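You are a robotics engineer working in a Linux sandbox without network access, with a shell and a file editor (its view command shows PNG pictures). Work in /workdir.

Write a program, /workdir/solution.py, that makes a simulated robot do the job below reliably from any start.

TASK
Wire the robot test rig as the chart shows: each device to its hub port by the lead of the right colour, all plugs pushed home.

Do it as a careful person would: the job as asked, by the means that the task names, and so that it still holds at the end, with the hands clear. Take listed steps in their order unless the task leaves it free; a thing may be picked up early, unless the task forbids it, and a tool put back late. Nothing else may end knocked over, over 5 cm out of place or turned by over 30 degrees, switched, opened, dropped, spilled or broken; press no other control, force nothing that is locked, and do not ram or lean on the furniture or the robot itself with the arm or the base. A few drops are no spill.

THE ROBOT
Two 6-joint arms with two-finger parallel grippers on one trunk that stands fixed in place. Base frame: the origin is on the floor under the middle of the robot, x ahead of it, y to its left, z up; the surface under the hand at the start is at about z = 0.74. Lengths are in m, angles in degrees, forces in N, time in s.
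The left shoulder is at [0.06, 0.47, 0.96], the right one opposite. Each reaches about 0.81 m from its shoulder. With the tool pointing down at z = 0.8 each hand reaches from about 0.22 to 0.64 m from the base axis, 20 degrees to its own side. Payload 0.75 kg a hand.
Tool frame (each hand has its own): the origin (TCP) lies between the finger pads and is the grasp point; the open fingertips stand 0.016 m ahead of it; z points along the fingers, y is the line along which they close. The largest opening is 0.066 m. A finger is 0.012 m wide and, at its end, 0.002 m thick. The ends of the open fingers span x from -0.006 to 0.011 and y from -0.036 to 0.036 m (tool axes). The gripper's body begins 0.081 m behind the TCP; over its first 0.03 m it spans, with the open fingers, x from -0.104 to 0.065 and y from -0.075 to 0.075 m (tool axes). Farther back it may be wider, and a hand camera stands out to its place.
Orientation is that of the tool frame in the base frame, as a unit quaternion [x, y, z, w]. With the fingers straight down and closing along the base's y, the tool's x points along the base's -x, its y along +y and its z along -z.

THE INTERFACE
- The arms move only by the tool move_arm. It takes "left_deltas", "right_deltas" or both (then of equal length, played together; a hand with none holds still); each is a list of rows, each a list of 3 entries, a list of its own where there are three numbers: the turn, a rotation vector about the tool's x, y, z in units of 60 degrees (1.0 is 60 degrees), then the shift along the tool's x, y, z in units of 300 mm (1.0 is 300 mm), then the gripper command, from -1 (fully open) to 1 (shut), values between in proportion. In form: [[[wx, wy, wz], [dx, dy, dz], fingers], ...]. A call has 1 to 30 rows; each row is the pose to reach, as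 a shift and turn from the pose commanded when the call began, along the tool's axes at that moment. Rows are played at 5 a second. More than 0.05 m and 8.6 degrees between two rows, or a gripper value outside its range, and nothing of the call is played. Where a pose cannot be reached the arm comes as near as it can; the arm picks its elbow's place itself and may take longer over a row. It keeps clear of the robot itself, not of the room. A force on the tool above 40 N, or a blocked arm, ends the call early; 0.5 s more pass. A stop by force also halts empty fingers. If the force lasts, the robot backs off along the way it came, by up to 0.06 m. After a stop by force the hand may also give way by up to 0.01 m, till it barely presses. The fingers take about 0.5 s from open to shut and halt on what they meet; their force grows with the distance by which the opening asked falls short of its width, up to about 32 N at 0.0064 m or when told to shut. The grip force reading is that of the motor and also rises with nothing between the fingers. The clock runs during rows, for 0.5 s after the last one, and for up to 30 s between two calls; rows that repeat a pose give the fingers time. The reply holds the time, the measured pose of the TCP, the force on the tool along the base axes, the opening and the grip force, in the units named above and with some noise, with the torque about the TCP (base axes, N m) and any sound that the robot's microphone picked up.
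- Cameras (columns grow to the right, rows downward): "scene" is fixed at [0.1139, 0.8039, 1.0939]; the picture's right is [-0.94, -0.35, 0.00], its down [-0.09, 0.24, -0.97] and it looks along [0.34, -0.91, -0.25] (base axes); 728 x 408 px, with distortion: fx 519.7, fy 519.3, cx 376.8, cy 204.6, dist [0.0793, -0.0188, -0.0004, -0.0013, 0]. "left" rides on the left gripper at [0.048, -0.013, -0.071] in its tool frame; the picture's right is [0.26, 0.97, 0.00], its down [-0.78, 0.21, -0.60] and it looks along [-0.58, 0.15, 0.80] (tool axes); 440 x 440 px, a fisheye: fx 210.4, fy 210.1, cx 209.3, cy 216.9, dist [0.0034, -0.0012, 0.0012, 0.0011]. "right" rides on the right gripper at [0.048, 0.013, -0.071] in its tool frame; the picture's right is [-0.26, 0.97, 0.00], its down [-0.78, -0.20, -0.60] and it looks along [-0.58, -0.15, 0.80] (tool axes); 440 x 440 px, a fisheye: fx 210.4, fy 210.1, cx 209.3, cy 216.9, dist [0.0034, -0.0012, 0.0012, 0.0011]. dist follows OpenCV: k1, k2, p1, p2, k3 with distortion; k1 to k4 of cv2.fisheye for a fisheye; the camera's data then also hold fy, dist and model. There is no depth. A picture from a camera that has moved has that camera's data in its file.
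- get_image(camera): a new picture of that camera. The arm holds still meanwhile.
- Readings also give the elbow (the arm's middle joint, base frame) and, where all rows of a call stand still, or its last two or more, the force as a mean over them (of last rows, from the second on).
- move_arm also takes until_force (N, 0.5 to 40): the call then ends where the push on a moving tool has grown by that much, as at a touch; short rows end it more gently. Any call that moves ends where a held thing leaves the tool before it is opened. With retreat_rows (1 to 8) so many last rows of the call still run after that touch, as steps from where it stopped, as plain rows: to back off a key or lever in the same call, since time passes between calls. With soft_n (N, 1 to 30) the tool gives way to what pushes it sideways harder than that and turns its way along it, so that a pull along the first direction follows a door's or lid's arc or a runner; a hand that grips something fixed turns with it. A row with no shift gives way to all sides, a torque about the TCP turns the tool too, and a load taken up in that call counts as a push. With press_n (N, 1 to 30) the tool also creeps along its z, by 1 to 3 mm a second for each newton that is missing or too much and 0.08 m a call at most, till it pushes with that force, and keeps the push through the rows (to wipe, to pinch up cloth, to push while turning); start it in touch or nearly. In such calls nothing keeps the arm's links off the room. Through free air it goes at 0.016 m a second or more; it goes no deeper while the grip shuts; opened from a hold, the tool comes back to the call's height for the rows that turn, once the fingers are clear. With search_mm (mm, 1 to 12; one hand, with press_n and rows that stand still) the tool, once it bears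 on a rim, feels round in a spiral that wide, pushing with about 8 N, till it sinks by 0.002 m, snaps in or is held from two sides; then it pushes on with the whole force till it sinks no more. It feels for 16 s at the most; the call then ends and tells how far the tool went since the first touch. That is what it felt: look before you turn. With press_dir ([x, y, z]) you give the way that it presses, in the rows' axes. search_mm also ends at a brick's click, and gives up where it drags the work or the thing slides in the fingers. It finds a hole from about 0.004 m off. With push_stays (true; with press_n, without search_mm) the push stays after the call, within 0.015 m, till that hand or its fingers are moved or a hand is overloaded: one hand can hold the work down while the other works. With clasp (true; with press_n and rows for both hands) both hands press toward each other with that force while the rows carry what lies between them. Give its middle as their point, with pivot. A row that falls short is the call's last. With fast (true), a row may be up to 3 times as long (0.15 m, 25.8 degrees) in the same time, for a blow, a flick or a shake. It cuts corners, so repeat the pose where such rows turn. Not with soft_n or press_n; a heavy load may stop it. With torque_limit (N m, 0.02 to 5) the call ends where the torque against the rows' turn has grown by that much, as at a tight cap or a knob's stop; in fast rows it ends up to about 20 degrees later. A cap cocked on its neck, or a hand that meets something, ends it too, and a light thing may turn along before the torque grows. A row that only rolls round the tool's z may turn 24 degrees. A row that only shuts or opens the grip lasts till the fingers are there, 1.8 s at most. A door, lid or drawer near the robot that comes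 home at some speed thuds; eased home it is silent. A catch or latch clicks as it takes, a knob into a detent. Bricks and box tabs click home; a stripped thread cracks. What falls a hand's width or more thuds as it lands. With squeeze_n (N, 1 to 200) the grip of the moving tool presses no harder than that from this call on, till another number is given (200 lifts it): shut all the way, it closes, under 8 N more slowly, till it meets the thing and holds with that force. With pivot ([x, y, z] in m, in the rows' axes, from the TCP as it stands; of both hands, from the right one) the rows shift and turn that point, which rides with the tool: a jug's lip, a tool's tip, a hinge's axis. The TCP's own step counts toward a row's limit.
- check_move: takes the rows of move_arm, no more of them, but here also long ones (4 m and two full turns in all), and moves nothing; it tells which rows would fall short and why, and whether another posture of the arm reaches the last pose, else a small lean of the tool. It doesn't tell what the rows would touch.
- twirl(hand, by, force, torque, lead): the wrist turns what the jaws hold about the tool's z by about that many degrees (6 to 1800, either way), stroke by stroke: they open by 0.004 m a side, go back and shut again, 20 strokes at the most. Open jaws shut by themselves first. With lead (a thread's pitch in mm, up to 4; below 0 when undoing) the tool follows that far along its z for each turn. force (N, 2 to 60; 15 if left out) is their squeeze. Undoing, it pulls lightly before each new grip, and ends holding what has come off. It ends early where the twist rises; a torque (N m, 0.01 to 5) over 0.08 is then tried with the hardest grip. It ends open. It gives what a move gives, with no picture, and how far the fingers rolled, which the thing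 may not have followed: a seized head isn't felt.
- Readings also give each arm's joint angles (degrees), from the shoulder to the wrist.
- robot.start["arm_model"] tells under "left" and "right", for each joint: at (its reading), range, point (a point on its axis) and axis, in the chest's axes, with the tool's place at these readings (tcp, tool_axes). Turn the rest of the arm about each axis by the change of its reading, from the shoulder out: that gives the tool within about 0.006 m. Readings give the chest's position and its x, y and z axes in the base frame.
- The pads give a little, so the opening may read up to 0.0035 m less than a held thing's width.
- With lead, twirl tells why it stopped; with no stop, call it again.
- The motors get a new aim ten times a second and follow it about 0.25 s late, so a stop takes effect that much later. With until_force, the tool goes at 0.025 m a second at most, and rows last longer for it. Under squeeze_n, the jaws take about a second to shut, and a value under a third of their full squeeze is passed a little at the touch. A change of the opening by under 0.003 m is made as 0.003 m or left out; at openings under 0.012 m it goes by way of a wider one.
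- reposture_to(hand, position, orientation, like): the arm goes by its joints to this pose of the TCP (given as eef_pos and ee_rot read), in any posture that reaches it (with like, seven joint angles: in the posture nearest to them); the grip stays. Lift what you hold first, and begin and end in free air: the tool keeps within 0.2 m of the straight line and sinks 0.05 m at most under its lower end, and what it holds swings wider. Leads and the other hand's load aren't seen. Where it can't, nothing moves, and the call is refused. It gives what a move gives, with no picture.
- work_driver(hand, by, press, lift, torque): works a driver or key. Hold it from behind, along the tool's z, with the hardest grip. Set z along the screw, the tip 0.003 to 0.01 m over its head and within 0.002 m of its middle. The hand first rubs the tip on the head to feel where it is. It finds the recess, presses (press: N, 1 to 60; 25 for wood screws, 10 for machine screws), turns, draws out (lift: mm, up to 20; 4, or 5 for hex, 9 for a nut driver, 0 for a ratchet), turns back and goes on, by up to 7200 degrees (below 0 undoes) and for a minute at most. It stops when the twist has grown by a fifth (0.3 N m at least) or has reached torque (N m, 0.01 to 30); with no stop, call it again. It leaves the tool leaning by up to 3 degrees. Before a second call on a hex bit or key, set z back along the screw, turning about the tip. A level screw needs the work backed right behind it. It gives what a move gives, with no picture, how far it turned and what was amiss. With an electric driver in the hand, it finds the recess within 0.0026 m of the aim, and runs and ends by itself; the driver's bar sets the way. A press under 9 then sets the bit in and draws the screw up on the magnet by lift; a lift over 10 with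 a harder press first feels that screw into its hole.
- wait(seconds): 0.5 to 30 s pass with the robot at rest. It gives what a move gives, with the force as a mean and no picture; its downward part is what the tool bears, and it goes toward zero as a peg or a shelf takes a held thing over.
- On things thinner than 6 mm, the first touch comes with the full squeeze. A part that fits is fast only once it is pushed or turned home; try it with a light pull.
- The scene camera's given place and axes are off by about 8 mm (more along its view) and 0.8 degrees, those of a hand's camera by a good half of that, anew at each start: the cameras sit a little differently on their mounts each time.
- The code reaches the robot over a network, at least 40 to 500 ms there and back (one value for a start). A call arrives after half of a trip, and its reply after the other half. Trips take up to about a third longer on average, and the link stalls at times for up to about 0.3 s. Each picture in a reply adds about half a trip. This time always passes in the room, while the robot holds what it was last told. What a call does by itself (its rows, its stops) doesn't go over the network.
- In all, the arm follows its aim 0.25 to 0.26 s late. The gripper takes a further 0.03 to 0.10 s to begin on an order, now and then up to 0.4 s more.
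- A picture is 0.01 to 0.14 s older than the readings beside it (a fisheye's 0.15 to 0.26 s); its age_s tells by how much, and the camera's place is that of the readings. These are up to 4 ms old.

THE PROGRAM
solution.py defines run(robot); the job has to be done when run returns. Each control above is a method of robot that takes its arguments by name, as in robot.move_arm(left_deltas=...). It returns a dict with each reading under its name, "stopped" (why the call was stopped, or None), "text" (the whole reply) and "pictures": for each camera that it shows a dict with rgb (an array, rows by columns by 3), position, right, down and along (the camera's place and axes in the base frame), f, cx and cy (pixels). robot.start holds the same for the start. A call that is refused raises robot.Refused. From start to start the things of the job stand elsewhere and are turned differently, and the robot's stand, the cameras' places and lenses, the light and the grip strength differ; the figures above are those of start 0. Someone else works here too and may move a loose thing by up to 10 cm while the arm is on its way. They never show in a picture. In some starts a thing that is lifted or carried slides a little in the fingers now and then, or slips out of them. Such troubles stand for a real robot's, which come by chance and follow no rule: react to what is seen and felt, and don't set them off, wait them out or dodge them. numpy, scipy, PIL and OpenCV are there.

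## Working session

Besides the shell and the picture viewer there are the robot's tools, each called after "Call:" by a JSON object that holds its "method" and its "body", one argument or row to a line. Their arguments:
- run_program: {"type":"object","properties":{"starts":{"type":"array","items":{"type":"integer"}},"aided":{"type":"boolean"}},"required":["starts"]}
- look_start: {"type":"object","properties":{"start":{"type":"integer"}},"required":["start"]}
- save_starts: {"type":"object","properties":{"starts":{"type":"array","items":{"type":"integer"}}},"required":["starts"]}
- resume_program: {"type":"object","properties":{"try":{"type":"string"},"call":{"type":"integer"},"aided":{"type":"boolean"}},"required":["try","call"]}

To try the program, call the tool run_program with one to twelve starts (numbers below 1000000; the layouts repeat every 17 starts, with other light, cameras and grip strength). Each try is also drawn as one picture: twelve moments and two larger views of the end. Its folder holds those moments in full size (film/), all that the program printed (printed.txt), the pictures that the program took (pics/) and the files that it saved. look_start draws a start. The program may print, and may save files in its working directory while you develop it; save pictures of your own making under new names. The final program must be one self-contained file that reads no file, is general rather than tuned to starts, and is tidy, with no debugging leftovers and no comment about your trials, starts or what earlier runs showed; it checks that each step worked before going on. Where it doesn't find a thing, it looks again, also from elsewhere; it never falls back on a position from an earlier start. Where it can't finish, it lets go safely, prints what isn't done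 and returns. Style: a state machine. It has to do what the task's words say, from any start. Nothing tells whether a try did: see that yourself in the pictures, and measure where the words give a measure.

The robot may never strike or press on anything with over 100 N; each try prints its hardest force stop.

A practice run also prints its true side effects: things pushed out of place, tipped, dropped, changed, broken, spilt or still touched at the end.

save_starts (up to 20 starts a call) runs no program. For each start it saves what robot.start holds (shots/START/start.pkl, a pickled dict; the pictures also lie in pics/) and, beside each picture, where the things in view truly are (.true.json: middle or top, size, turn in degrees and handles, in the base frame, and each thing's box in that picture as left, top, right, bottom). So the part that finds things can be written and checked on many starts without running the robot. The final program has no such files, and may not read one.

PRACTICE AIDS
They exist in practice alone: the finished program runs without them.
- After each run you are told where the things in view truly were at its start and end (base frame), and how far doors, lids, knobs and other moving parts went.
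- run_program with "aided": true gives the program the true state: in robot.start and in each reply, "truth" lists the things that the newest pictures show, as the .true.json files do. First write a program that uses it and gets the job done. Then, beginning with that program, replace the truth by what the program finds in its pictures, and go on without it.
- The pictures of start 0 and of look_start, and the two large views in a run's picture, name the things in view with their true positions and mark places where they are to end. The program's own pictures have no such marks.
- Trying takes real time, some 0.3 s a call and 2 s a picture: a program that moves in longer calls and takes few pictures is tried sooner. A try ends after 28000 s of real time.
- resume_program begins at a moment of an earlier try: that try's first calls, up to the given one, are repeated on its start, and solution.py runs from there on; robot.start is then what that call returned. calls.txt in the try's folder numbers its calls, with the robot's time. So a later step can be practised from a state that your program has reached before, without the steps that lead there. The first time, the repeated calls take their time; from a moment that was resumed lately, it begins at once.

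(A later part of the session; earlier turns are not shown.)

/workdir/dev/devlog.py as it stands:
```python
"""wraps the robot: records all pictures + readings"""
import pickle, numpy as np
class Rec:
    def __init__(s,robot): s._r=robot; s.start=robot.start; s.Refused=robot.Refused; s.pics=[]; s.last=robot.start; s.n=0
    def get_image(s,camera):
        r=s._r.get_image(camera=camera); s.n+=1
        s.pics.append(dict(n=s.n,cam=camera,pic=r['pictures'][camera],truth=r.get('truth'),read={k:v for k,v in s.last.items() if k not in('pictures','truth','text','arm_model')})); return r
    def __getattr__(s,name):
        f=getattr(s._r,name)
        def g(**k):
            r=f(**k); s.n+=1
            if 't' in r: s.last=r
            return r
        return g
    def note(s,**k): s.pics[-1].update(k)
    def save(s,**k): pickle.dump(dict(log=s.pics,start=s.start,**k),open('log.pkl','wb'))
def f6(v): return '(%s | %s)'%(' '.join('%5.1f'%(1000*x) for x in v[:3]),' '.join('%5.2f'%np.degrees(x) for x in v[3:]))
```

View /workdir/v/a.png

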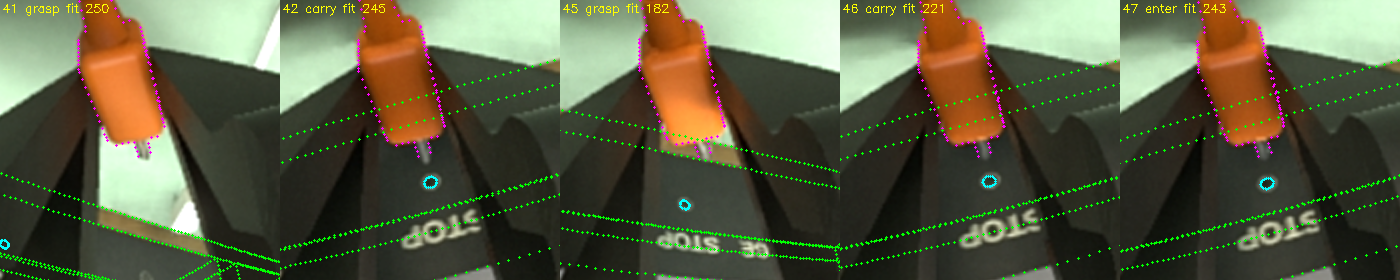

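```bash
cd /workdir; cat solution.py; wc -l dev/parts/*.py; cat dev/devjob.py
```

```text
import sys; sys.path.insert(0,'/workdir/dev')
from resume import *
VERBOSE[:]=['grasp']
def run(robot): go(robot,'18.23',486)
  234 dev/parts/a_geometry.py
  152 dev/parts/b_rig.py
  242 dev/parts/b_zplug.py
  350 dev/parts/c_arm.py
  572 dev/parts/d_job.py
 1550 total
"""debug wrapper: logs states, moves and pictures to states.txt / log.pkl"""
import sol, time, pickle, traceback
from sol import *
from devlog import *
np.set_printoptions(precision=1,suppress=True,linewidth=200)
MOVES=[]; LINES=[]; JOB=[]; VERBOSE=[]
def say(*a): LINES.append(' '.join(str(x) for x in a))
_play=Arm.play
def play(s,commands,hold=0,**o):
    q0=s.angles; c0=s.command; r=_play(s,commands,hold,**o); J=JOB[0] if JOB else None
    MOVES.append(dict(side=s.side,state=J and J.state,q0=q0,q=s.angles,c0=c0,cmd=commands[-1],read=s.read,pose=s.pose,n=len(commands),hold=hold,force=s.force,torque=np.array(s.reply[s.side+'_torque']),way=s.way.copy(),lag=s.lag,width=s.width,call=J and J.robot.n,t=s.reply['t']))
    if r or s.reply.get('heard'): say('    !',J.robot.n,r and r[:70],s.reply.get('heard'),s.force)
    if J and J.state in VERBOSE: say('      z',round((s.pose[2,3]-(J.flat(J.target)@J.plan.grip)[2,3])*1000,1),s.force,round(s.width*1000,1),s.reply[s.side+'_gripper_force'])
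    if J and J.held is not None and J.state in('push','retake'): say('      tip',J.tip()*1000,s.force,round(s.width*1000,1))
    return r
Arm.play=play
_move=Arm.move
def move(s,*T,**o):
    r=_move(s,*T,**o); MOVES[-1]['target']=T[-1]; e=(s.pose[:3,3]-T[-1][:3,3])*1000
    if np.linalg.norm(e)>10: say('      off',e,np.degrees(s.angles).round())
    return r
Arm.move=move
_room=PlugModel.room
def room(s,*a):
    r=_room(s,*a)
    if JOB and JOB[0].state=='grasp': say('      room',r*1000,'covered',s.covered(a[0],a[1]))
    return r
PlugModel.room=room
def where(T): return '%s %.0f'%(T[:2,3]*1000,np.degrees(heading(T)))
class Dev(Job):
    state=''
    def step(s,state):
        JOB[:]=[s]; s.state=state.__name__; n=s.robot.n; p=len(s.robot.pics); s.counts[s.state]+=1
        nxt=super().step(state); x=''
        if s.state=='choose' and nxt==s.approach: x='%s -> %s lane %.0f at %s'%(s.plug.colour,s.socket,s.lane*1000,where(s.target))
        if s.state=='approach' and s.plan: x='%s pitch %.0f roll %.0f cost %.0f at %s sock %s'%(s.plan.arm.side,np.degrees(np.arcsin(s.plan.grip[0,2])),np.degrees(s.plan.roll),np.degrees(s.plan.cost),where(s.target),s.socket)
        if s.state=='enter': x=str(s.tip()*1000)
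        if s.state in('grasp','tug'): x='width %.1f'%(s.arm.width*1000)
        if s.state=='set_down': x='at '+where(s.arm.pose@s.held)
        if s.state=='search': x=s.plug.colour
        if s.state=='inspect': x='%s doubted %s'%(sorted(s.filled),s.doubted)
        if s.state=='survey': x=str(s.rig[:3,3]*1000)+str({c:[where(f.pose) for f in v] for c,v in s.loose.items()})
        say('%s [c%d-%d p%d-%d] %s'%(s.state,n,s.robot.n,p,len(s.robot.pics)-1,x))
        return nxt
    def look(s,*a,**k):
        p=super().look(*a,**k); s.robot.note(pose=p.pose,hand=s.arm.hand,tag=s.state,rig=s.rig,width=s.arm.width,filled=set(s.filled),colour=s.plug and s.plug.colour,target=s.target,socket=s.socket,held=s.held,rigfit=p.rig and int(p.rig.agreeing.sum()),found=getattr(p,'found',None))
        if not p.rig and s.state in('carry','enter','survey','inspect'): say('    no rig fit',len(s.robot.pics)-1)
        return p
    def check_hold(s,p,*a,**k):
        h=s.held; r=super().check_hold(p,*a,**k); s.robot.note(plug=s.arm.hand@s.held)
        say('    hold',r,f6(to_six(s.plan.grip@h)),'->',f6(to_six(s.plan.grip@s.held)),round(s.arm.width*1000,1),[(t['tilt'],) for t in s.robot.pics[-1]['truth'] or [] if t['name']==s.plug.colour+' plug' and np.linalg.norm(t['centre']-(s.arm.pose@s.held)[:3,3])<.02]); return r
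def run(robot,cls=Dev):
    robot=Rec(robot); t=time.time(); j=cls(robot); j.counts=collections.Counter()
    try: j.run()
    except Exception: say(traceback.format_exc()); print(traceback.format_exc()[-600:])
    finally:
        print('filled',len(j.filled),'real %.0f s'%(time.time()-t),'t',robot.last['t'],{k:v for k,v in j.counts.items() if k in('grasp','tug','set_down','search','inspect','retake','enter','push')},'pops',sum('pop' in l for l in LINES))
        open('states.txt','w').write('\n'.join(LINES)+'\n'); robot.save(moves=MOVES)
```

```bash
cd /workdir/dev; cat parts/d_job.py
```

```text
def grip_at(pitch, below, along=0.0, yaw=0.0):
    """The hand's pose in the frame of a thing that it holds, with the fingertips so far below the thing's axis."""
    return hand_pose((along, 0, 7.8 * MM * abs(np.sin(pitch)) + 16 * MM * np.cos(pitch) - below), yaw, pitch)


def raised(frame, height):
    return shifted(frame, (0, 0, height))


# ---------------------------------------------------------------------------------- the job

WIRING = {"red": 0, "yellow": 1, "white": 2, "orange": 3, "blue": 4, "black": 5}
STRADDLE, LET_GO = 28 * MM, 22 * MM
PLUG_GRIPS = [(grip_at(pitch * DEG, 5.5 * MM, -3 * MM), abs(pitch - 16) * DEG) for pitch in (15, 20, 10, 25, 30, 35)]
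CORD_GRIPS = [(grip_at(pitch * DEG, 4.5 * MM, 0, yaw * DEG), (pitch + yaw / 9) * DEG) for pitch in (5, 15, 25) for yaw in (0, 180)]


@dataclass
class Plan:
    """With which arm and grip a plug is taken, and by how much it is rolled on its way into the socket."""
    arm: Arm
    grip: np.ndarray
    roll: float
    cost: float


class Job:
    """The state machine: each state is a method that returns the next one.

    The leads are plugged in from the middle outwards. A cord that is plugged in would trap any loose
    plug under it, so such plugs are first laid further out.
    """

    TRAVEL_Z = TABLE_Z + 0.09
    CHART = np.array([[0.1, -0.22, 0, 0.3, 0.22, 0.35]])
    CORD_MARGIN = 55 * MM
    CORD_SPAN = 0.29
    MOST_VISITS, MOST_SEARCHES, MOST_INSPECTIONS, MOST_REFUSALS = 20, 6, 8, 6

    def __init__(self, robot):
        self.robot, self.model, self.table = robot, RigModel(), TableMap()
        self.calibration = Calibration(self.model.search([Picture(data) for data in robot.start["pictures"].values()]))
        self.arms = [Arm(robot, side, self.calibration) for side in SIDES]
        self.plugs = {colour: PlugModel(colour) for colour in WIRING}
        self.loose = {colour: [] for colour in WIRING}
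        self.last_seen = {colour: self.seat(socket) for colour, socket in WIRING.items()}
        self.order = []
        self.filled, self.doubted = {}, []
        self.visits, self.searches, self.fumbles, self.repushes = (collections.Counter() for _ in range(4))
        self.inspections, self.refusals, self.inspected = 0, 0, False
        self.arm = self.plug = self.socket = self.lane = self.target = self.view = self.plan = self.held = self.taken = None

    def run(self):
        state = self.survey
        while state:
            state = self.step(state)

    def step(self, state):
        """Runs one state. After a refused call the hand lets go safely; too many of them end the job."""
        try:
            return state()
        except self.robot.Refused as refusal:
            self.refusals += 1
            print("Refused:", refusal)
            return self.recover if self.refusals < self.MOST_REFUSALS else self.report

    # ------------------------------------------------------------------------------ what is where

    @property
    def rig(self):
        return self.calibration.rig()

    @staticmethod
    def sockets(colour):
        """The device's socket and the hub's port for that lead."""
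        return [WIRING[colour], WIRING[colour] + len(DEVICE_Y)]

    def open_sockets(self, colour):
        return [socket for socket in self.sockets(colour) if socket not in self.filled]

    def pending(self):
        return [colour for colour in WIRING if self.open_sockets(colour)]

    def lying(self, colour):
        """The poses of that lead's loose plugs, as far as they are known, from right to left."""
        return sorted((fit.pose for fit in self.loose[colour][:len(self.open_sockets(colour))]), key=lambda plug: plug[1, 3])

    def plug_for(self, socket):
        return next(self.plugs[colour] for colour in WIRING if socket in self.sockets(colour))

    def seat(self, socket, roll=0.0):
        """The pose of a plug that is home in the socket."""
        return self.rig @ pose((-PlugModel.HALF[0], SOCKET_Y[socket], SOCKET_Z), (roll, 0, 0))

    def flat(self, frame, height=PlugModel.HALF[2]):
        """The pose, set level at that height over the table."""
        return pose((frame[0, 3], frame[1, 3], self.rig[2, 3] + height), (0, 0, heading(frame)))

    def outward(self, colour, places):
        """How far places lie from the rig's middle, towards the side of that lead's device."""
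        return np.sign(DEVICE_Y[WIRING[colour]]) * apply(inv(self.rig), places)[..., 1]

    def look(self, colours=(), anchor=False):
        """Takes a picture with the working arm, and notes the rig and the loose plugs of these colours."""
        arm = self.arm
        picture = arm.look()
        picture.rig = self.calibration.observe(arm, picture, self.model, set(range(len(SOCKET_Y))) - set(self.filled), not anchor)
        camera = self.calibration.camera(arm, picture.angles, picture.read)
        arm.anchor = picture.pose @ inv(camera) if anchor else np.eye(4)
        picture.pose = arm.anchor @ camera
        if colours:
            self.note(picture, colours)
        return picture

    def note(self, picture, colours):
        """Brings the table's map and the loose plugs of these colours up to date with a picture."""
        camera, picture.found = inv(picture.pose), {}
        self.table.update(picture)
        seated = [apply(camera @ self.seat(socket), (along, 0, 0)) for socket in self.filled for along in (0, -12 * MM)]
        for colour in colours:
            plug = self.plugs[colour]
            found = [fit for fit in plug.on_table(picture, self.rig)
                     if all(np.linalg.norm(np.cross(unit(fit.frame[:3, 3]), place)) > 10 * MM for place in seated)]
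            kept = [old for old in self.loose[colour] if not plug.missing(picture, camera @ old.pose)]
            self.loose[colour] = distinct(sorted(found + kept, key=lambda fit: -fit.quality), 14 * MM)
            picture.found[colour] = [fit.pose for fit in found]

    def forget_target(self):
        colour = self.plug.colour
        self.loose[colour] = [fit for fit in self.loose[colour] if distance(fit.pose, self.target) > 14 * MM]
        self.last_seen[colour] = self.target

    # ------------------------------------------------------------------------------ planning

    def working_order(self):
        """The leads of one side from the inner to the outer one, then those of the other side."""
        def inmost(colour):
            return min((self.outward(colour, plug[:3, 3]) for plug in self.lying(colour)), default=np.inf)

        ranked = sorted(WIRING, key=inmost)
        return sorted(ranked, key=lambda colour: DEVICE_Y[WIRING[colour]] * DEVICE_Y[WIRING[ranked[0]]] < 0)

    def lane_of(self, colour, colours):
        """How far out that lead has to lie to keep clear of the cords that are plugged in before it."""
        earlier = [self.seat(socket)[:3, 3] for other in colours[:colours.index(colour)] for socket in self.sockets(other)]
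        return max((self.outward(colour, place) for place in earlier), default=-np.inf) + self.CORD_MARGIN

    def in_the_way(self, colours):
        """The outermost plug that lies where an earlier lead's cord will come: its colour, pose and lane."""
        for colour in reversed(colours):
            lane = self.lane_of(colour, colours)
            plugs = sorted(self.lying(colour), key=lambda plug: -self.outward(colour, plug[:3, 3]))
            if plugs and self.outward(colour, plugs[-1][:3, 3]) < lane - 8 * MM and self.visits[colour] < self.MOST_VISITS / 2:
                if len(plugs) > 1 and self.outward(colour, plugs[0][:3, 3]) < lane + 35 * MM:
                    return colour, plugs[0], lane + 55 * MM
                return colour, plugs[-1], lane
        return None

    def clear_of_rig(self, hand, opening, spared=None):
        """Whether the hand at that pose keeps clear of the rig, the chart and the plugs in other sockets."""
        points = apply(inv(self.rig) @ hand, Fingers.hull(opening))[:, None]
        plugs = [np.array([-45, -7, -7, 0, 7, 7]) * MM + np.tile([0, SOCKET_Y[socket], SOCKET_Z], 2)
                 for socket in self.filled if socket != spared]
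        boxes = np.vstack([self.model.BOXES, self.model.TOPPINGS, self.CHART, *plugs])
        return not ((points > boxes[:, :3] - 3 * MM) & (points < boxes[:, 3:] + 3 * MM)).all(-1).any()

    def ways_to_take(self, hold, grips):
        """The plans by which a hand can take a lead at that pose, each with its joint angles and ease there."""
        colour = self.plug.colour
        for arm, (grip, cost) in itertools.product(self.arms, grips):
            angles, ease = arm.reach([raised(hold @ grip, 0.06), hold @ grip], arm.rest)
            if ease > 0 and self.clear_of_rig(hold @ grip, STRADDLE):
                yield Plan(arm, grip, 0.0, cost + 8 * DEG * (arm.sign * DEVICE_Y[WIRING[colour]] < 0)), angles, ease

    @staticmethod
    def strain(ease):
        return 3 * max(0, 14 * DEG - ease)

    def plan_to_take(self, hold, grips):
        """The easiest way to take a lead at that pose in order to lay it elsewhere, or None."""
        ways = min(self.ways_to_take(hold, grips), key=lambda way: way[0].cost + self.strain(way[2]), default=[None])
        return ways[0]

    def plan_to_plug(self, plug, socket):
        """The easiest way to take a plug that lies at this pose to the socket, or None."""
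        plans = []
        for plan, angles, ease in self.ways_to_take(plug, PLUG_GRIPS):
            for roll in -plan.arm.sign * np.arange(0, 31, 5) * DEG:
                home = self.seat(socket, roll) @ plan.grip
                way = [raised(plug @ plan.grip, 0.07), shifted(home, (-0.04, 0, 0.04)), shifted(home, (0.012, 0, 0))]
                least = min(ease, plan.arm.reach(way, angles)[1])
                if least > 0 and self.clear_of_rig(home, LET_GO, socket):
                    plans.append(Plan(plan.arm, plan.grip, roll, plan.cost + abs(roll) + self.strain(least)))
                    if not self.strain(least):
                        break
        return min(plans, key=lambda plan: plan.cost, default=None)

    def free_spots(self, plug):
        """Poses on bare table for the plug that is now at this pose, the best first."""
        colour, furthest = self.plug.colour, self.rig[0, 3] - 0.075
        ahead, aside = np.arange(furthest, max(0.3, furthest - 0.16), -0.006), np.arange(-0.56, 0.56, 0.006) + self.rig[1, 3]
        spots = np.array(list(itertools.product(ahead, aside, [plug[2, 3]])))
        bend = apply(self.flat(self.target), (-0.16, 0, 0))
        yaws = np.clip(np.arctan2(spots[:, 1] - bend[1], np.abs(spots[:, 0] - bend[0])), -35 * DEG, 35 * DEG)
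        axes = np.stack([np.cos(yaws), np.sin(yaws), 0 * yaws], axis=1)
        gaps = np.min([self.table.clearance(spots + along * MM * axes) for along in (-22, -8, 6, 20)], axis=0)
        costs = (np.hypot(spots[:, 0] - np.clip(plug[0, 3], 0.34, furthest - 0.015), spots[:, 1] - plug[1, 3])
                 + 6 * np.maximum(26 * MM - gaps, 0) + 10 * np.maximum(self.lane + 5 * MM - self.outward(colour, spots), 0))
        for socket in set(self.sockets(colour)) & set(self.filled):
            costs += 10 * np.maximum(np.linalg.norm(spots - self.seat(socket)[:3, 3], axis=1) - self.CORD_SPAN, 0)
        for index, part in itertools.product(np.argsort(costs)[:400:8], (0, 0.35, 0.7)):
            yield self.flat(pose(spots[index], (0, 0, yaws[index] + part * wrap(heading(plug) - yaws[index]))))

    # ------------------------------------------------------------------------------ ways to move

    def use(self, arm):
        """Makes this the working arm, with the other one parked."""
        if arm is not self.arm:
            for other in self.arms:
                if other is not arm:
                    self.arm = other
                    self.travel(other.park)
            self.arm = arm

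    def travel(self, target):
        """Takes the empty hand to the target, above everything on the table."""
        arm = self.arm
        height = max(self.TRAVEL_Z, min(arm.pose[2, 3], target[2, 3]))
        way = [raised(end, max(0, height - end[2, 3])) for end in (arm.pose, target)] + [target]
        if arm.reach(way, arm.angles)[1] < 0:
            way[1:1] = [hand_pose((way[0][:3, 3] + way[1][:3, 3]) / 2)]
        arm.move(*way, hold=2)
        if distance(arm.pose, target) > 10 * MM:
            arm.resume()
            arm.move(target, hold=2)

    def overlook(self, x, y, height=0.13):
        """Takes the open hand of that side over this place, or as near to it as it reaches."""
        self.use(self.arms[int(y < 0)] if abs(y) > 0.05 else self.arm)
        self.arm.opening = FULL_OPENING
        self.travel(self.arm.within_reach(hand_pose((max(x, 0.3), y, TABLE_Z + height), 0, 8 * DEG)))

    def lower_onto(self, hand):
        """Lowers the open fingers step by step. Returns whether nothing was in their way."""
        for height in np.array([20, 9, 3, 0]) * MM:
            stopped = self.arm.move(raised(hand, height), step=10 * MM)
            if stopped or height < 5 * MM and self.arm.pose[2, 3] > hand[2, 3] + height + 5 * MM:
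                return False
        return True

    def holding(self):
        return 11.5 * MM < self.arm.width < 14.5 * MM

    def check_hold(self, picture):
        """Measures how the plug sits in the fingers. Returns whether it is still fit to be plugged in."""
        fit = self.plug.fit(picture, self.arm.hand @ self.taken, PlugModel.HELD, (8, 5, 3, 2)) if self.holding() else None
        if fit:
            self.held = inv(self.arm.hand) @ fit.frame
        return fit is not None and not self.plug.covered(picture, fit.frame)

    def aim(self, depth, aside=0.0, rise=0.0):
        """The hand's pose that puts the plug's tip so deep into the socket, and so far off its middle."""
        return self.seat(self.socket, self.plan.roll) @ pose((depth - self.plug.length, aside, rise)) @ inv(self.held)

    def tip(self):
        """Where the plug's tip is, from the socket's mouth."""
        return apply(inv(self.seat(self.socket, self.plan.roll)) @ self.arm.pose @ self.held, self.plug.tip) - [PlugModel.HALF[0], 0, 0]

    def press(self, place, force):
        """Sends the plug's tip to that place, pressing along the socket. Returns whether it snapped home."""
        self.arm.move(self.aim(*place), step=2 * MM, hold=2, force=force * self.rig[:3, 0], point=apply(self.held, self.plug.tip))
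        return self.arm.heard("snap")

    # ------------------------------------------------------------------------------ the states

    def survey(self):
        """Each hand finds its own fingers, then views the rig and the leads from several poses."""
        for arm in self.arms:
            self.use(arm)
            self.travel(hand_pose((0.32, arm.sign * 0.3, 0.86)))
            views = []
            for opening in (20 * MM, FULL_OPENING):
                arm.grip(opening, 3)
                views.append((arm.look(), arm.width))
            arm.hand = Fingers.locate(views, arm.hand).frame
            pictures = []
            for back, aside, height, yaw, pitch in ((100, 270, 140, 0, 20), (100, 160, 140, -25, 25), (100, 70, 120, 20, 25),
                                                    (70, 130, 90, 0, 20), (70, 300, 90, 10, 15), (110, 370, 150, 0, 0),
                                                    (120, 220, 150, 0, 0), (130, 70, 150, 0, 5)):
                x, y = self.rig[:2, 3]
                place = (x - back * MM, y + arm.sign * aside * MM, TABLE_Z + height * MM)
                arm.move(arm.within_reach(hand_pose(place, arm.sign * yaw * DEG, pitch * DEG)), hold=3)
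                pictures.append(self.look())
            for picture in pictures[:2] + pictures[-3:]:
                self.note(picture, WIRING)
        return self.choose

    def choose(self):
        """Picks what to do next: check the sockets, seek a plug, lay one out of the way or plug one in."""
        colours = [colour for colour in self.pending() if self.visits[colour] < self.MOST_VISITS]
        if self.doubted:
            return self.retake
        if (any(arm.popped for arm in self.arms) or not colours and not self.inspected) and self.inspections < self.MOST_INSPECTIONS:
            return self.inspect
        for colour in colours:
            if len(self.loose[colour]) < len(self.open_sockets(colour)) and self.searches[colour] < self.MOST_SEARCHES:
                self.plug = self.plugs[colour]
                return self.search
        self.order = self.order or self.working_order()
        colours = [colour for colour in self.order if colour in colours and self.loose[colour]]
        if not colours:
            return self.finish
        colours.sort(key=lambda colour: len(self.open_sockets(colour)))
        nuisance = self.in_the_way(colours)
        if nuisance:
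            (colour, self.target, self.lane), self.socket = nuisance, None
        else:
            colour, self.lane = colours[0], -np.inf
            pairs = zip(self.lying(colour), sorted(self.open_sockets(colour), key=lambda socket: SOCKET_Y[socket]))
            self.target, self.socket = max(pairs, key=lambda pair: abs(pair[0][1, 3] - self.seat(pair[1])[1, 3]))
        self.plug, self.inspected = self.plugs[colour], False
        self.visits[colour] += 1
        return self.approach

    def search(self):
        """Looks over the table, from where the lead was last seen on, till its loose plugs are found."""
        colour, count = self.plug.colour, self.searches[self.plug.colour]
        self.searches[colour] += 1
        last = (self.lying(colour) + [self.last_seen[colour]])[0][:2, 3]
        places = itertools.product(self.rig[0, 3] - np.array([0.07, 0.18]) - 0.02 * (count % 3), np.arange(-0.5, 0.55, 0.11) + 0.04 * (count % 2))
        for x, y in sorted(places, key=lambda place: np.linalg.norm(place - last))[:8 + 6 * count]:
            self.overlook(x, y)
            self.look(self.pending())
            if len(self.loose[colour]) >= len(self.open_sockets(colour)):
                break
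        return self.choose

    def approach(self):
        """Hovers over the plug till a picture shows it where the hand is aimed, and sees whether it lies free."""
        colour = self.plug.colour
        for _ in range(4):
            plug = self.flat(self.target)
            self.plan = None if self.socket is None else self.plan_to_plug(plug, self.socket)
            if self.plan is None:
                self.socket, self.plan = None, self.plan_to_take(plug, PLUG_GRIPS)
            if self.plan is None:
                self.overlook(min(plug[0, 3], self.rig[0, 3] - 0.06), plug[1, 3], 0.1)
            else:
                self.use(self.plan.arm)
                self.arm.opening = STRADDLE + 8 * MM
                hover = raised(plug @ self.plan.grip, 0.05)
                if distance(self.arm.pose, hover) < 0.03:
                    self.arm.move(hover, hold=2)
                else:
                    self.travel(hover)
            self.view = self.look([colour])
            found = [other for other in self.view.found[colour] if distance(other, plug) < 0.035]
            if not found:
                if self.plug.missing(self.view, inv(self.view.pose) @ plug) or not self.plug.trace(self.view, inv(self.view.pose) @ plug, 3):
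                    self.forget_target()
                    return self.choose
                return self.tug
            self.target = min(found, key=lambda other: distance(other, plug))
            if distance(plug, self.target) > 20 * MM:
                self.note(self.view, self.pending())
            if distance(plug, self.target) < 8 * MM and abs(wrap(heading(plug) - heading(self.target))) < 12 * DEG:
                return self.grasp if self.plan and self.fumbles[colour] < 2 else self.tug
        return self.choose

    def grasp(self):
        """Takes the plug. Its cord may hold its tail up, so a light grip first strokes it flat onto the table."""
        arm, plug, seen = self.arm, self.flat(self.target), inv(self.view.pose) @ self.target
        room = self.plug.room(self.view, seen, seen @ pose((-3 * MM, 0, 0)))
        if room.min() < 13 * MM or self.plug.covered(self.view, seen):
            return self.tug
        jaws = np.clip(room - 4 * MM, 9.5 * MM, STRADDLE / 2)
        arm.opening = jaws.sum()
        self.fumbles[self.plug.colour] += 1
        if not self.lower_onto(plug @ pose((0, (jaws[0] - jaws[1]) / 2, 5 * MM)) @ self.plan.grip):
            return self.withdraw
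        arm.grip(0, 3, squeeze=3)
        arm.move(raised(arm.pose, (plug @ self.plan.grip)[2, 3] - arm.pose[2, 3]), step=2 * MM, hold=2, force=np.array([0, 0, -4.0]))
        arm.grip(0, 3)
        offset = to_six(self.plan.grip @ inv(arm.pose) @ plug) * [1, 0, 1, 0, 1, 0]
        self.held = self.taken = inv(self.plan.grip) @ from_six(offset)
        self.disturb()
        if not self.holding():
            return self.withdraw
        self.fumbles[self.plug.colour] = 0
        arm.move(raised(arm.pose, 0.05), step=15 * MM, hold=2)
        return self.carry if self.socket is not None and self.check_hold(self.look()) else self.set_down

    def disturb(self):
        """Notes that the target leaves its place, and that its cord may shift the other plugs."""
        self.forget_target()
        for fit in itertools.chain(*self.loose.values()):
            fit.quality *= 0.3

    def tug(self):
        """Takes a plug that doesn't lie free by its cord, and draws it out backwards."""
        seen = inv(self.view.pose) @ self.target
        holds = [seen @ pose((-26 * MM, 0, 0))] + self.plug.trace(self.view, seen, 12)
        rooms = [min(self.plug.room(self.view, seen, hold).min(), 14 * MM) - 0.3 * MM * index for index, hold in enumerate(holds)]
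        self.fumbles[self.plug.colour] = 0
        for index in np.argsort(rooms)[::-1]:
            hold = self.flat(self.view.pose @ holds[index], 2.5 * MM)
            self.plan = self.plan_to_take(hold, CORD_GRIPS)
            if self.plan:
                break
        else:
            return self.choose
        self.use(self.plan.arm)
        arm = self.arm
        arm.opening = 18 * MM
        self.travel(raised(hold @ self.plan.grip, 0.05))
        self.lower_onto(hold @ self.plan.grip)
        arm.grip(0, 3)
        self.disturb()
        if not MM < arm.width < 14.5 * MM:
            return self.withdraw
        self.held = inv(self.plan.grip) @ pose((distance(hold, self.target), 0, 2 * MM))
        for back in (50 * MM, 25 * MM):
            drawn = hold @ pose((-back, 0, 8 * MM)) @ self.plan.grip
            if drawn[0, 3] > 0.25 and self.clear_of_rig(drawn, LET_GO) and arm.reach([drawn], arm.angles)[1] > 0:
                arm.move(raised(arm.pose, 8 * MM), drawn, step=8 * MM)
                break
        return self.set_down

    def carry(self):
        """Brings the plug before its socket, over the cords that are plugged in."""
        way = raised(self.arm.pose, 0.02), raised(self.aim(-35 * MM), 0.04), self.aim(-30 * MM), self.aim(-17 * MM)
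        stopped = self.arm.move(*way, step=20 * MM, hold=2)
        return self.enter if not stopped and self.check_hold(self.look(anchor=True)) else self.set_down

    def enter(self):
        """Feels for the socket's mouth with a light push, at the aim first and then above and below it."""
        arm = self.arm
        for rise in np.array([0, 2.5, -2.5, 5, -5]) * MM:
            for depth in np.array([-11, -6, -3, -2, -1.5]) * MM:
                arm.move(self.aim(depth, 0, rise), step=3 * MM, hold=2)
                if depth > -4 * MM and np.linalg.norm(self.tip()[1:] - [0, rise]) < 1.1 * MM:
                    break
            if not self.holding() or np.linalg.norm(self.tip()[1:] - [0, rise]) > 4 * MM:
                break
            self.press((3 * MM, 0, rise), 4)
            if self.tip()[0] < 2.2 * MM:
                self.press(self.tip() + [MM, 0, 0], 11)
            if self.tip()[0] > 2.0 * MM:
                return self.push
            arm.move(self.aim(-24 * MM, 0, rise), self.aim(-17 * MM, 0, rise), step=6 * MM, hold=2)
            if not self.check_hold(self.look(anchor=True)):
                break
        arm.move(self.aim(-25 * MM), step=8 * MM)
        return self.set_down

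    def push(self):
        """Pushes harder step by step till the plug snaps in, then right home."""
        line = self.tip()[1:]
        for force in (12, 17, 21, 25, 28, 31):
            if self.press((min(self.tip()[0] + 2 * MM, self.plug.length), *line), force):
                self.press((self.plug.length, *line), max(force, 22))
                return self.release
            if self.arm.reply["stopped"] or not self.holding():
                break
        self.arm.move(self.aim(-25 * MM, *line), step=5 * MM, hold=2)
        return self.set_down

    def release(self):
        """Eases the push, lets the plug go, backs away and looks at it."""
        arm, place = self.arm, self.seat(self.socket)[:3, 3]
        self.filled[self.socket] = self.plan
        self.last_seen[self.plug.colour] = self.seat(self.socket)
        self.press(self.tip(), 5)
        arm.grip(LET_GO, 2)
        arm.move(arm.pose @ pose((0, 0, -0.04)), step=10 * MM)
        arm.opening = FULL_OPENING
        self.travel(arm.within_reach(hand_pose((place[0] - 0.07, place[1], TABLE_Z + 0.13), 0, 10 * DEG)))
        self.look(self.pending())
        return self.choose

    def set_down(self):
        """Lays what the fingers hold on a bare spot of the table."""
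        arm = self.arm
        lifted = raised(arm.pose, max(0, TABLE_Z + 0.065 - arm.pose[2, 3]))
        for spot in self.free_spots(arm.pose @ self.held) if arm.width > MM else ():
            hand = raised(spot @ inv(self.held), 2 * MM)
            way = [lifted, raised(hand, 0.05), raised(hand, 0.012), hand]
            if arm.reach(way, arm.angles)[1] > 0 and self.clear_of_rig(hand, STRADDLE):
                if not arm.move(*way[:-1], step=20 * MM):
                    arm.move(hand, step=5 * MM)
                break
        return self.withdraw

    def withdraw(self):
        """Opens the fingers, rises and looks again."""
        arm = self.arm
        self.last_seen[self.plug.colour] = arm.pose
        arm.grip(max(arm.opening, LET_GO), 2)
        arm.move(raised(arm.pose, max(0.01, self.TRAVEL_Z - arm.pose[2, 3])), step=15 * MM)
        arm.opening = FULL_OPENING
        self.travel(arm.within_reach(hand_pose((max(arm.pose[0, 3], 0.3), arm.pose[1, 3], TABLE_Z + 0.125), 0, 8 * DEG)))
        self.look(self.pending())
        return self.choose

    def inspect(self):
        """Looks at every plug that should be home, and notes those that have come out or stand proud."""
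        self.inspections, self.inspected = self.inspections + 1, True
        for arm in self.arms:
            arm.popped = False
        unchecked, side = set(self.filled), self.arm.sign
        for aside, socket in itertools.product((-0.035, 0.02), sorted(self.filled, key=lambda socket: -side * SOCKET_Y[socket])):
            if socket not in unchecked:
                continue
            x, y = self.seat(socket)[:2, 3]
            self.overlook(x - 0.06, y + side * aside)
            picture = self.look(anchor=True)
            for other in sorted(unchecked) if picture.rig else ():
                plug, seat = self.plug_for(other), inv(picture.pose) @ self.seat(other)
                if abs(inv(seat)[1, 3]) < 0.07 and picture.shows(picture.project(plug.probes(seat)[0], seat)).all():
                    unchecked.remove(other)
                    fit = plug.fit(picture, seat, PlugModel.SEATED, (6, 4, 3, 2))
                    if not fit:
                        del self.filled[other]
                        self.last_seen[plug.colour] = self.seat(other)
                    elif to_six(inv(seat) @ fit.frame)[0] < -2.5 * MM and self.repushes[other] < 2:
                        self.doubted.append((other, -to_six(inv(seat) @ fit.frame)[0]))
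        return self.choose

    def retake(self):
        """Grips a plug that stands proud of its socket and pushes it home."""
        self.socket, proud = self.doubted.pop()
        self.plug, self.plan, self.inspected = self.plug_for(self.socket), self.filled[self.socket], False
        self.repushes[self.socket] += 1
        self.use(self.plan.arm)
        arm = self.arm
        arm.opening = LET_GO
        self.held = inv(self.plan.grip)
        self.travel(self.aim(self.plug.length - proud) @ pose((0, 0, -0.05)))
        self.look(anchor=True)
        for back in (25, 12, 4, 0):
            arm.move(self.aim(self.plug.length - proud) @ pose((0, 0, -back * MM)), step=8 * MM)
        arm.grip(0, 3)
        line = self.tip()[1:]
        for force in (12, 20, 27) if self.holding() else ():
            self.press((self.plug.length, *line), force)
        return self.release

    def recover(self):
        """Goes on from where the arm stands after a refused call, laying down what it holds."""
        self.arm.take(self.robot.wait(seconds=0.5))
        if not self.order:
            return self.survey
        if self.arm.opening > 0:
            return self.withdraw
        self.arm.move(self.arm.pose @ pose((0.03, 0, -0.01)), step=5 * MM)
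        return self.set_down

    def finish(self):
        """Parks the working arm."""
        self.travel(self.arm.park)
        return self.report

    def report(self):
        """Tells what is not done."""
        for colour in self.pending():
            print(f"Not done: the {colour} lead is not plugged in at both ends.")


def run(robot):
    Job(robot).run()
```

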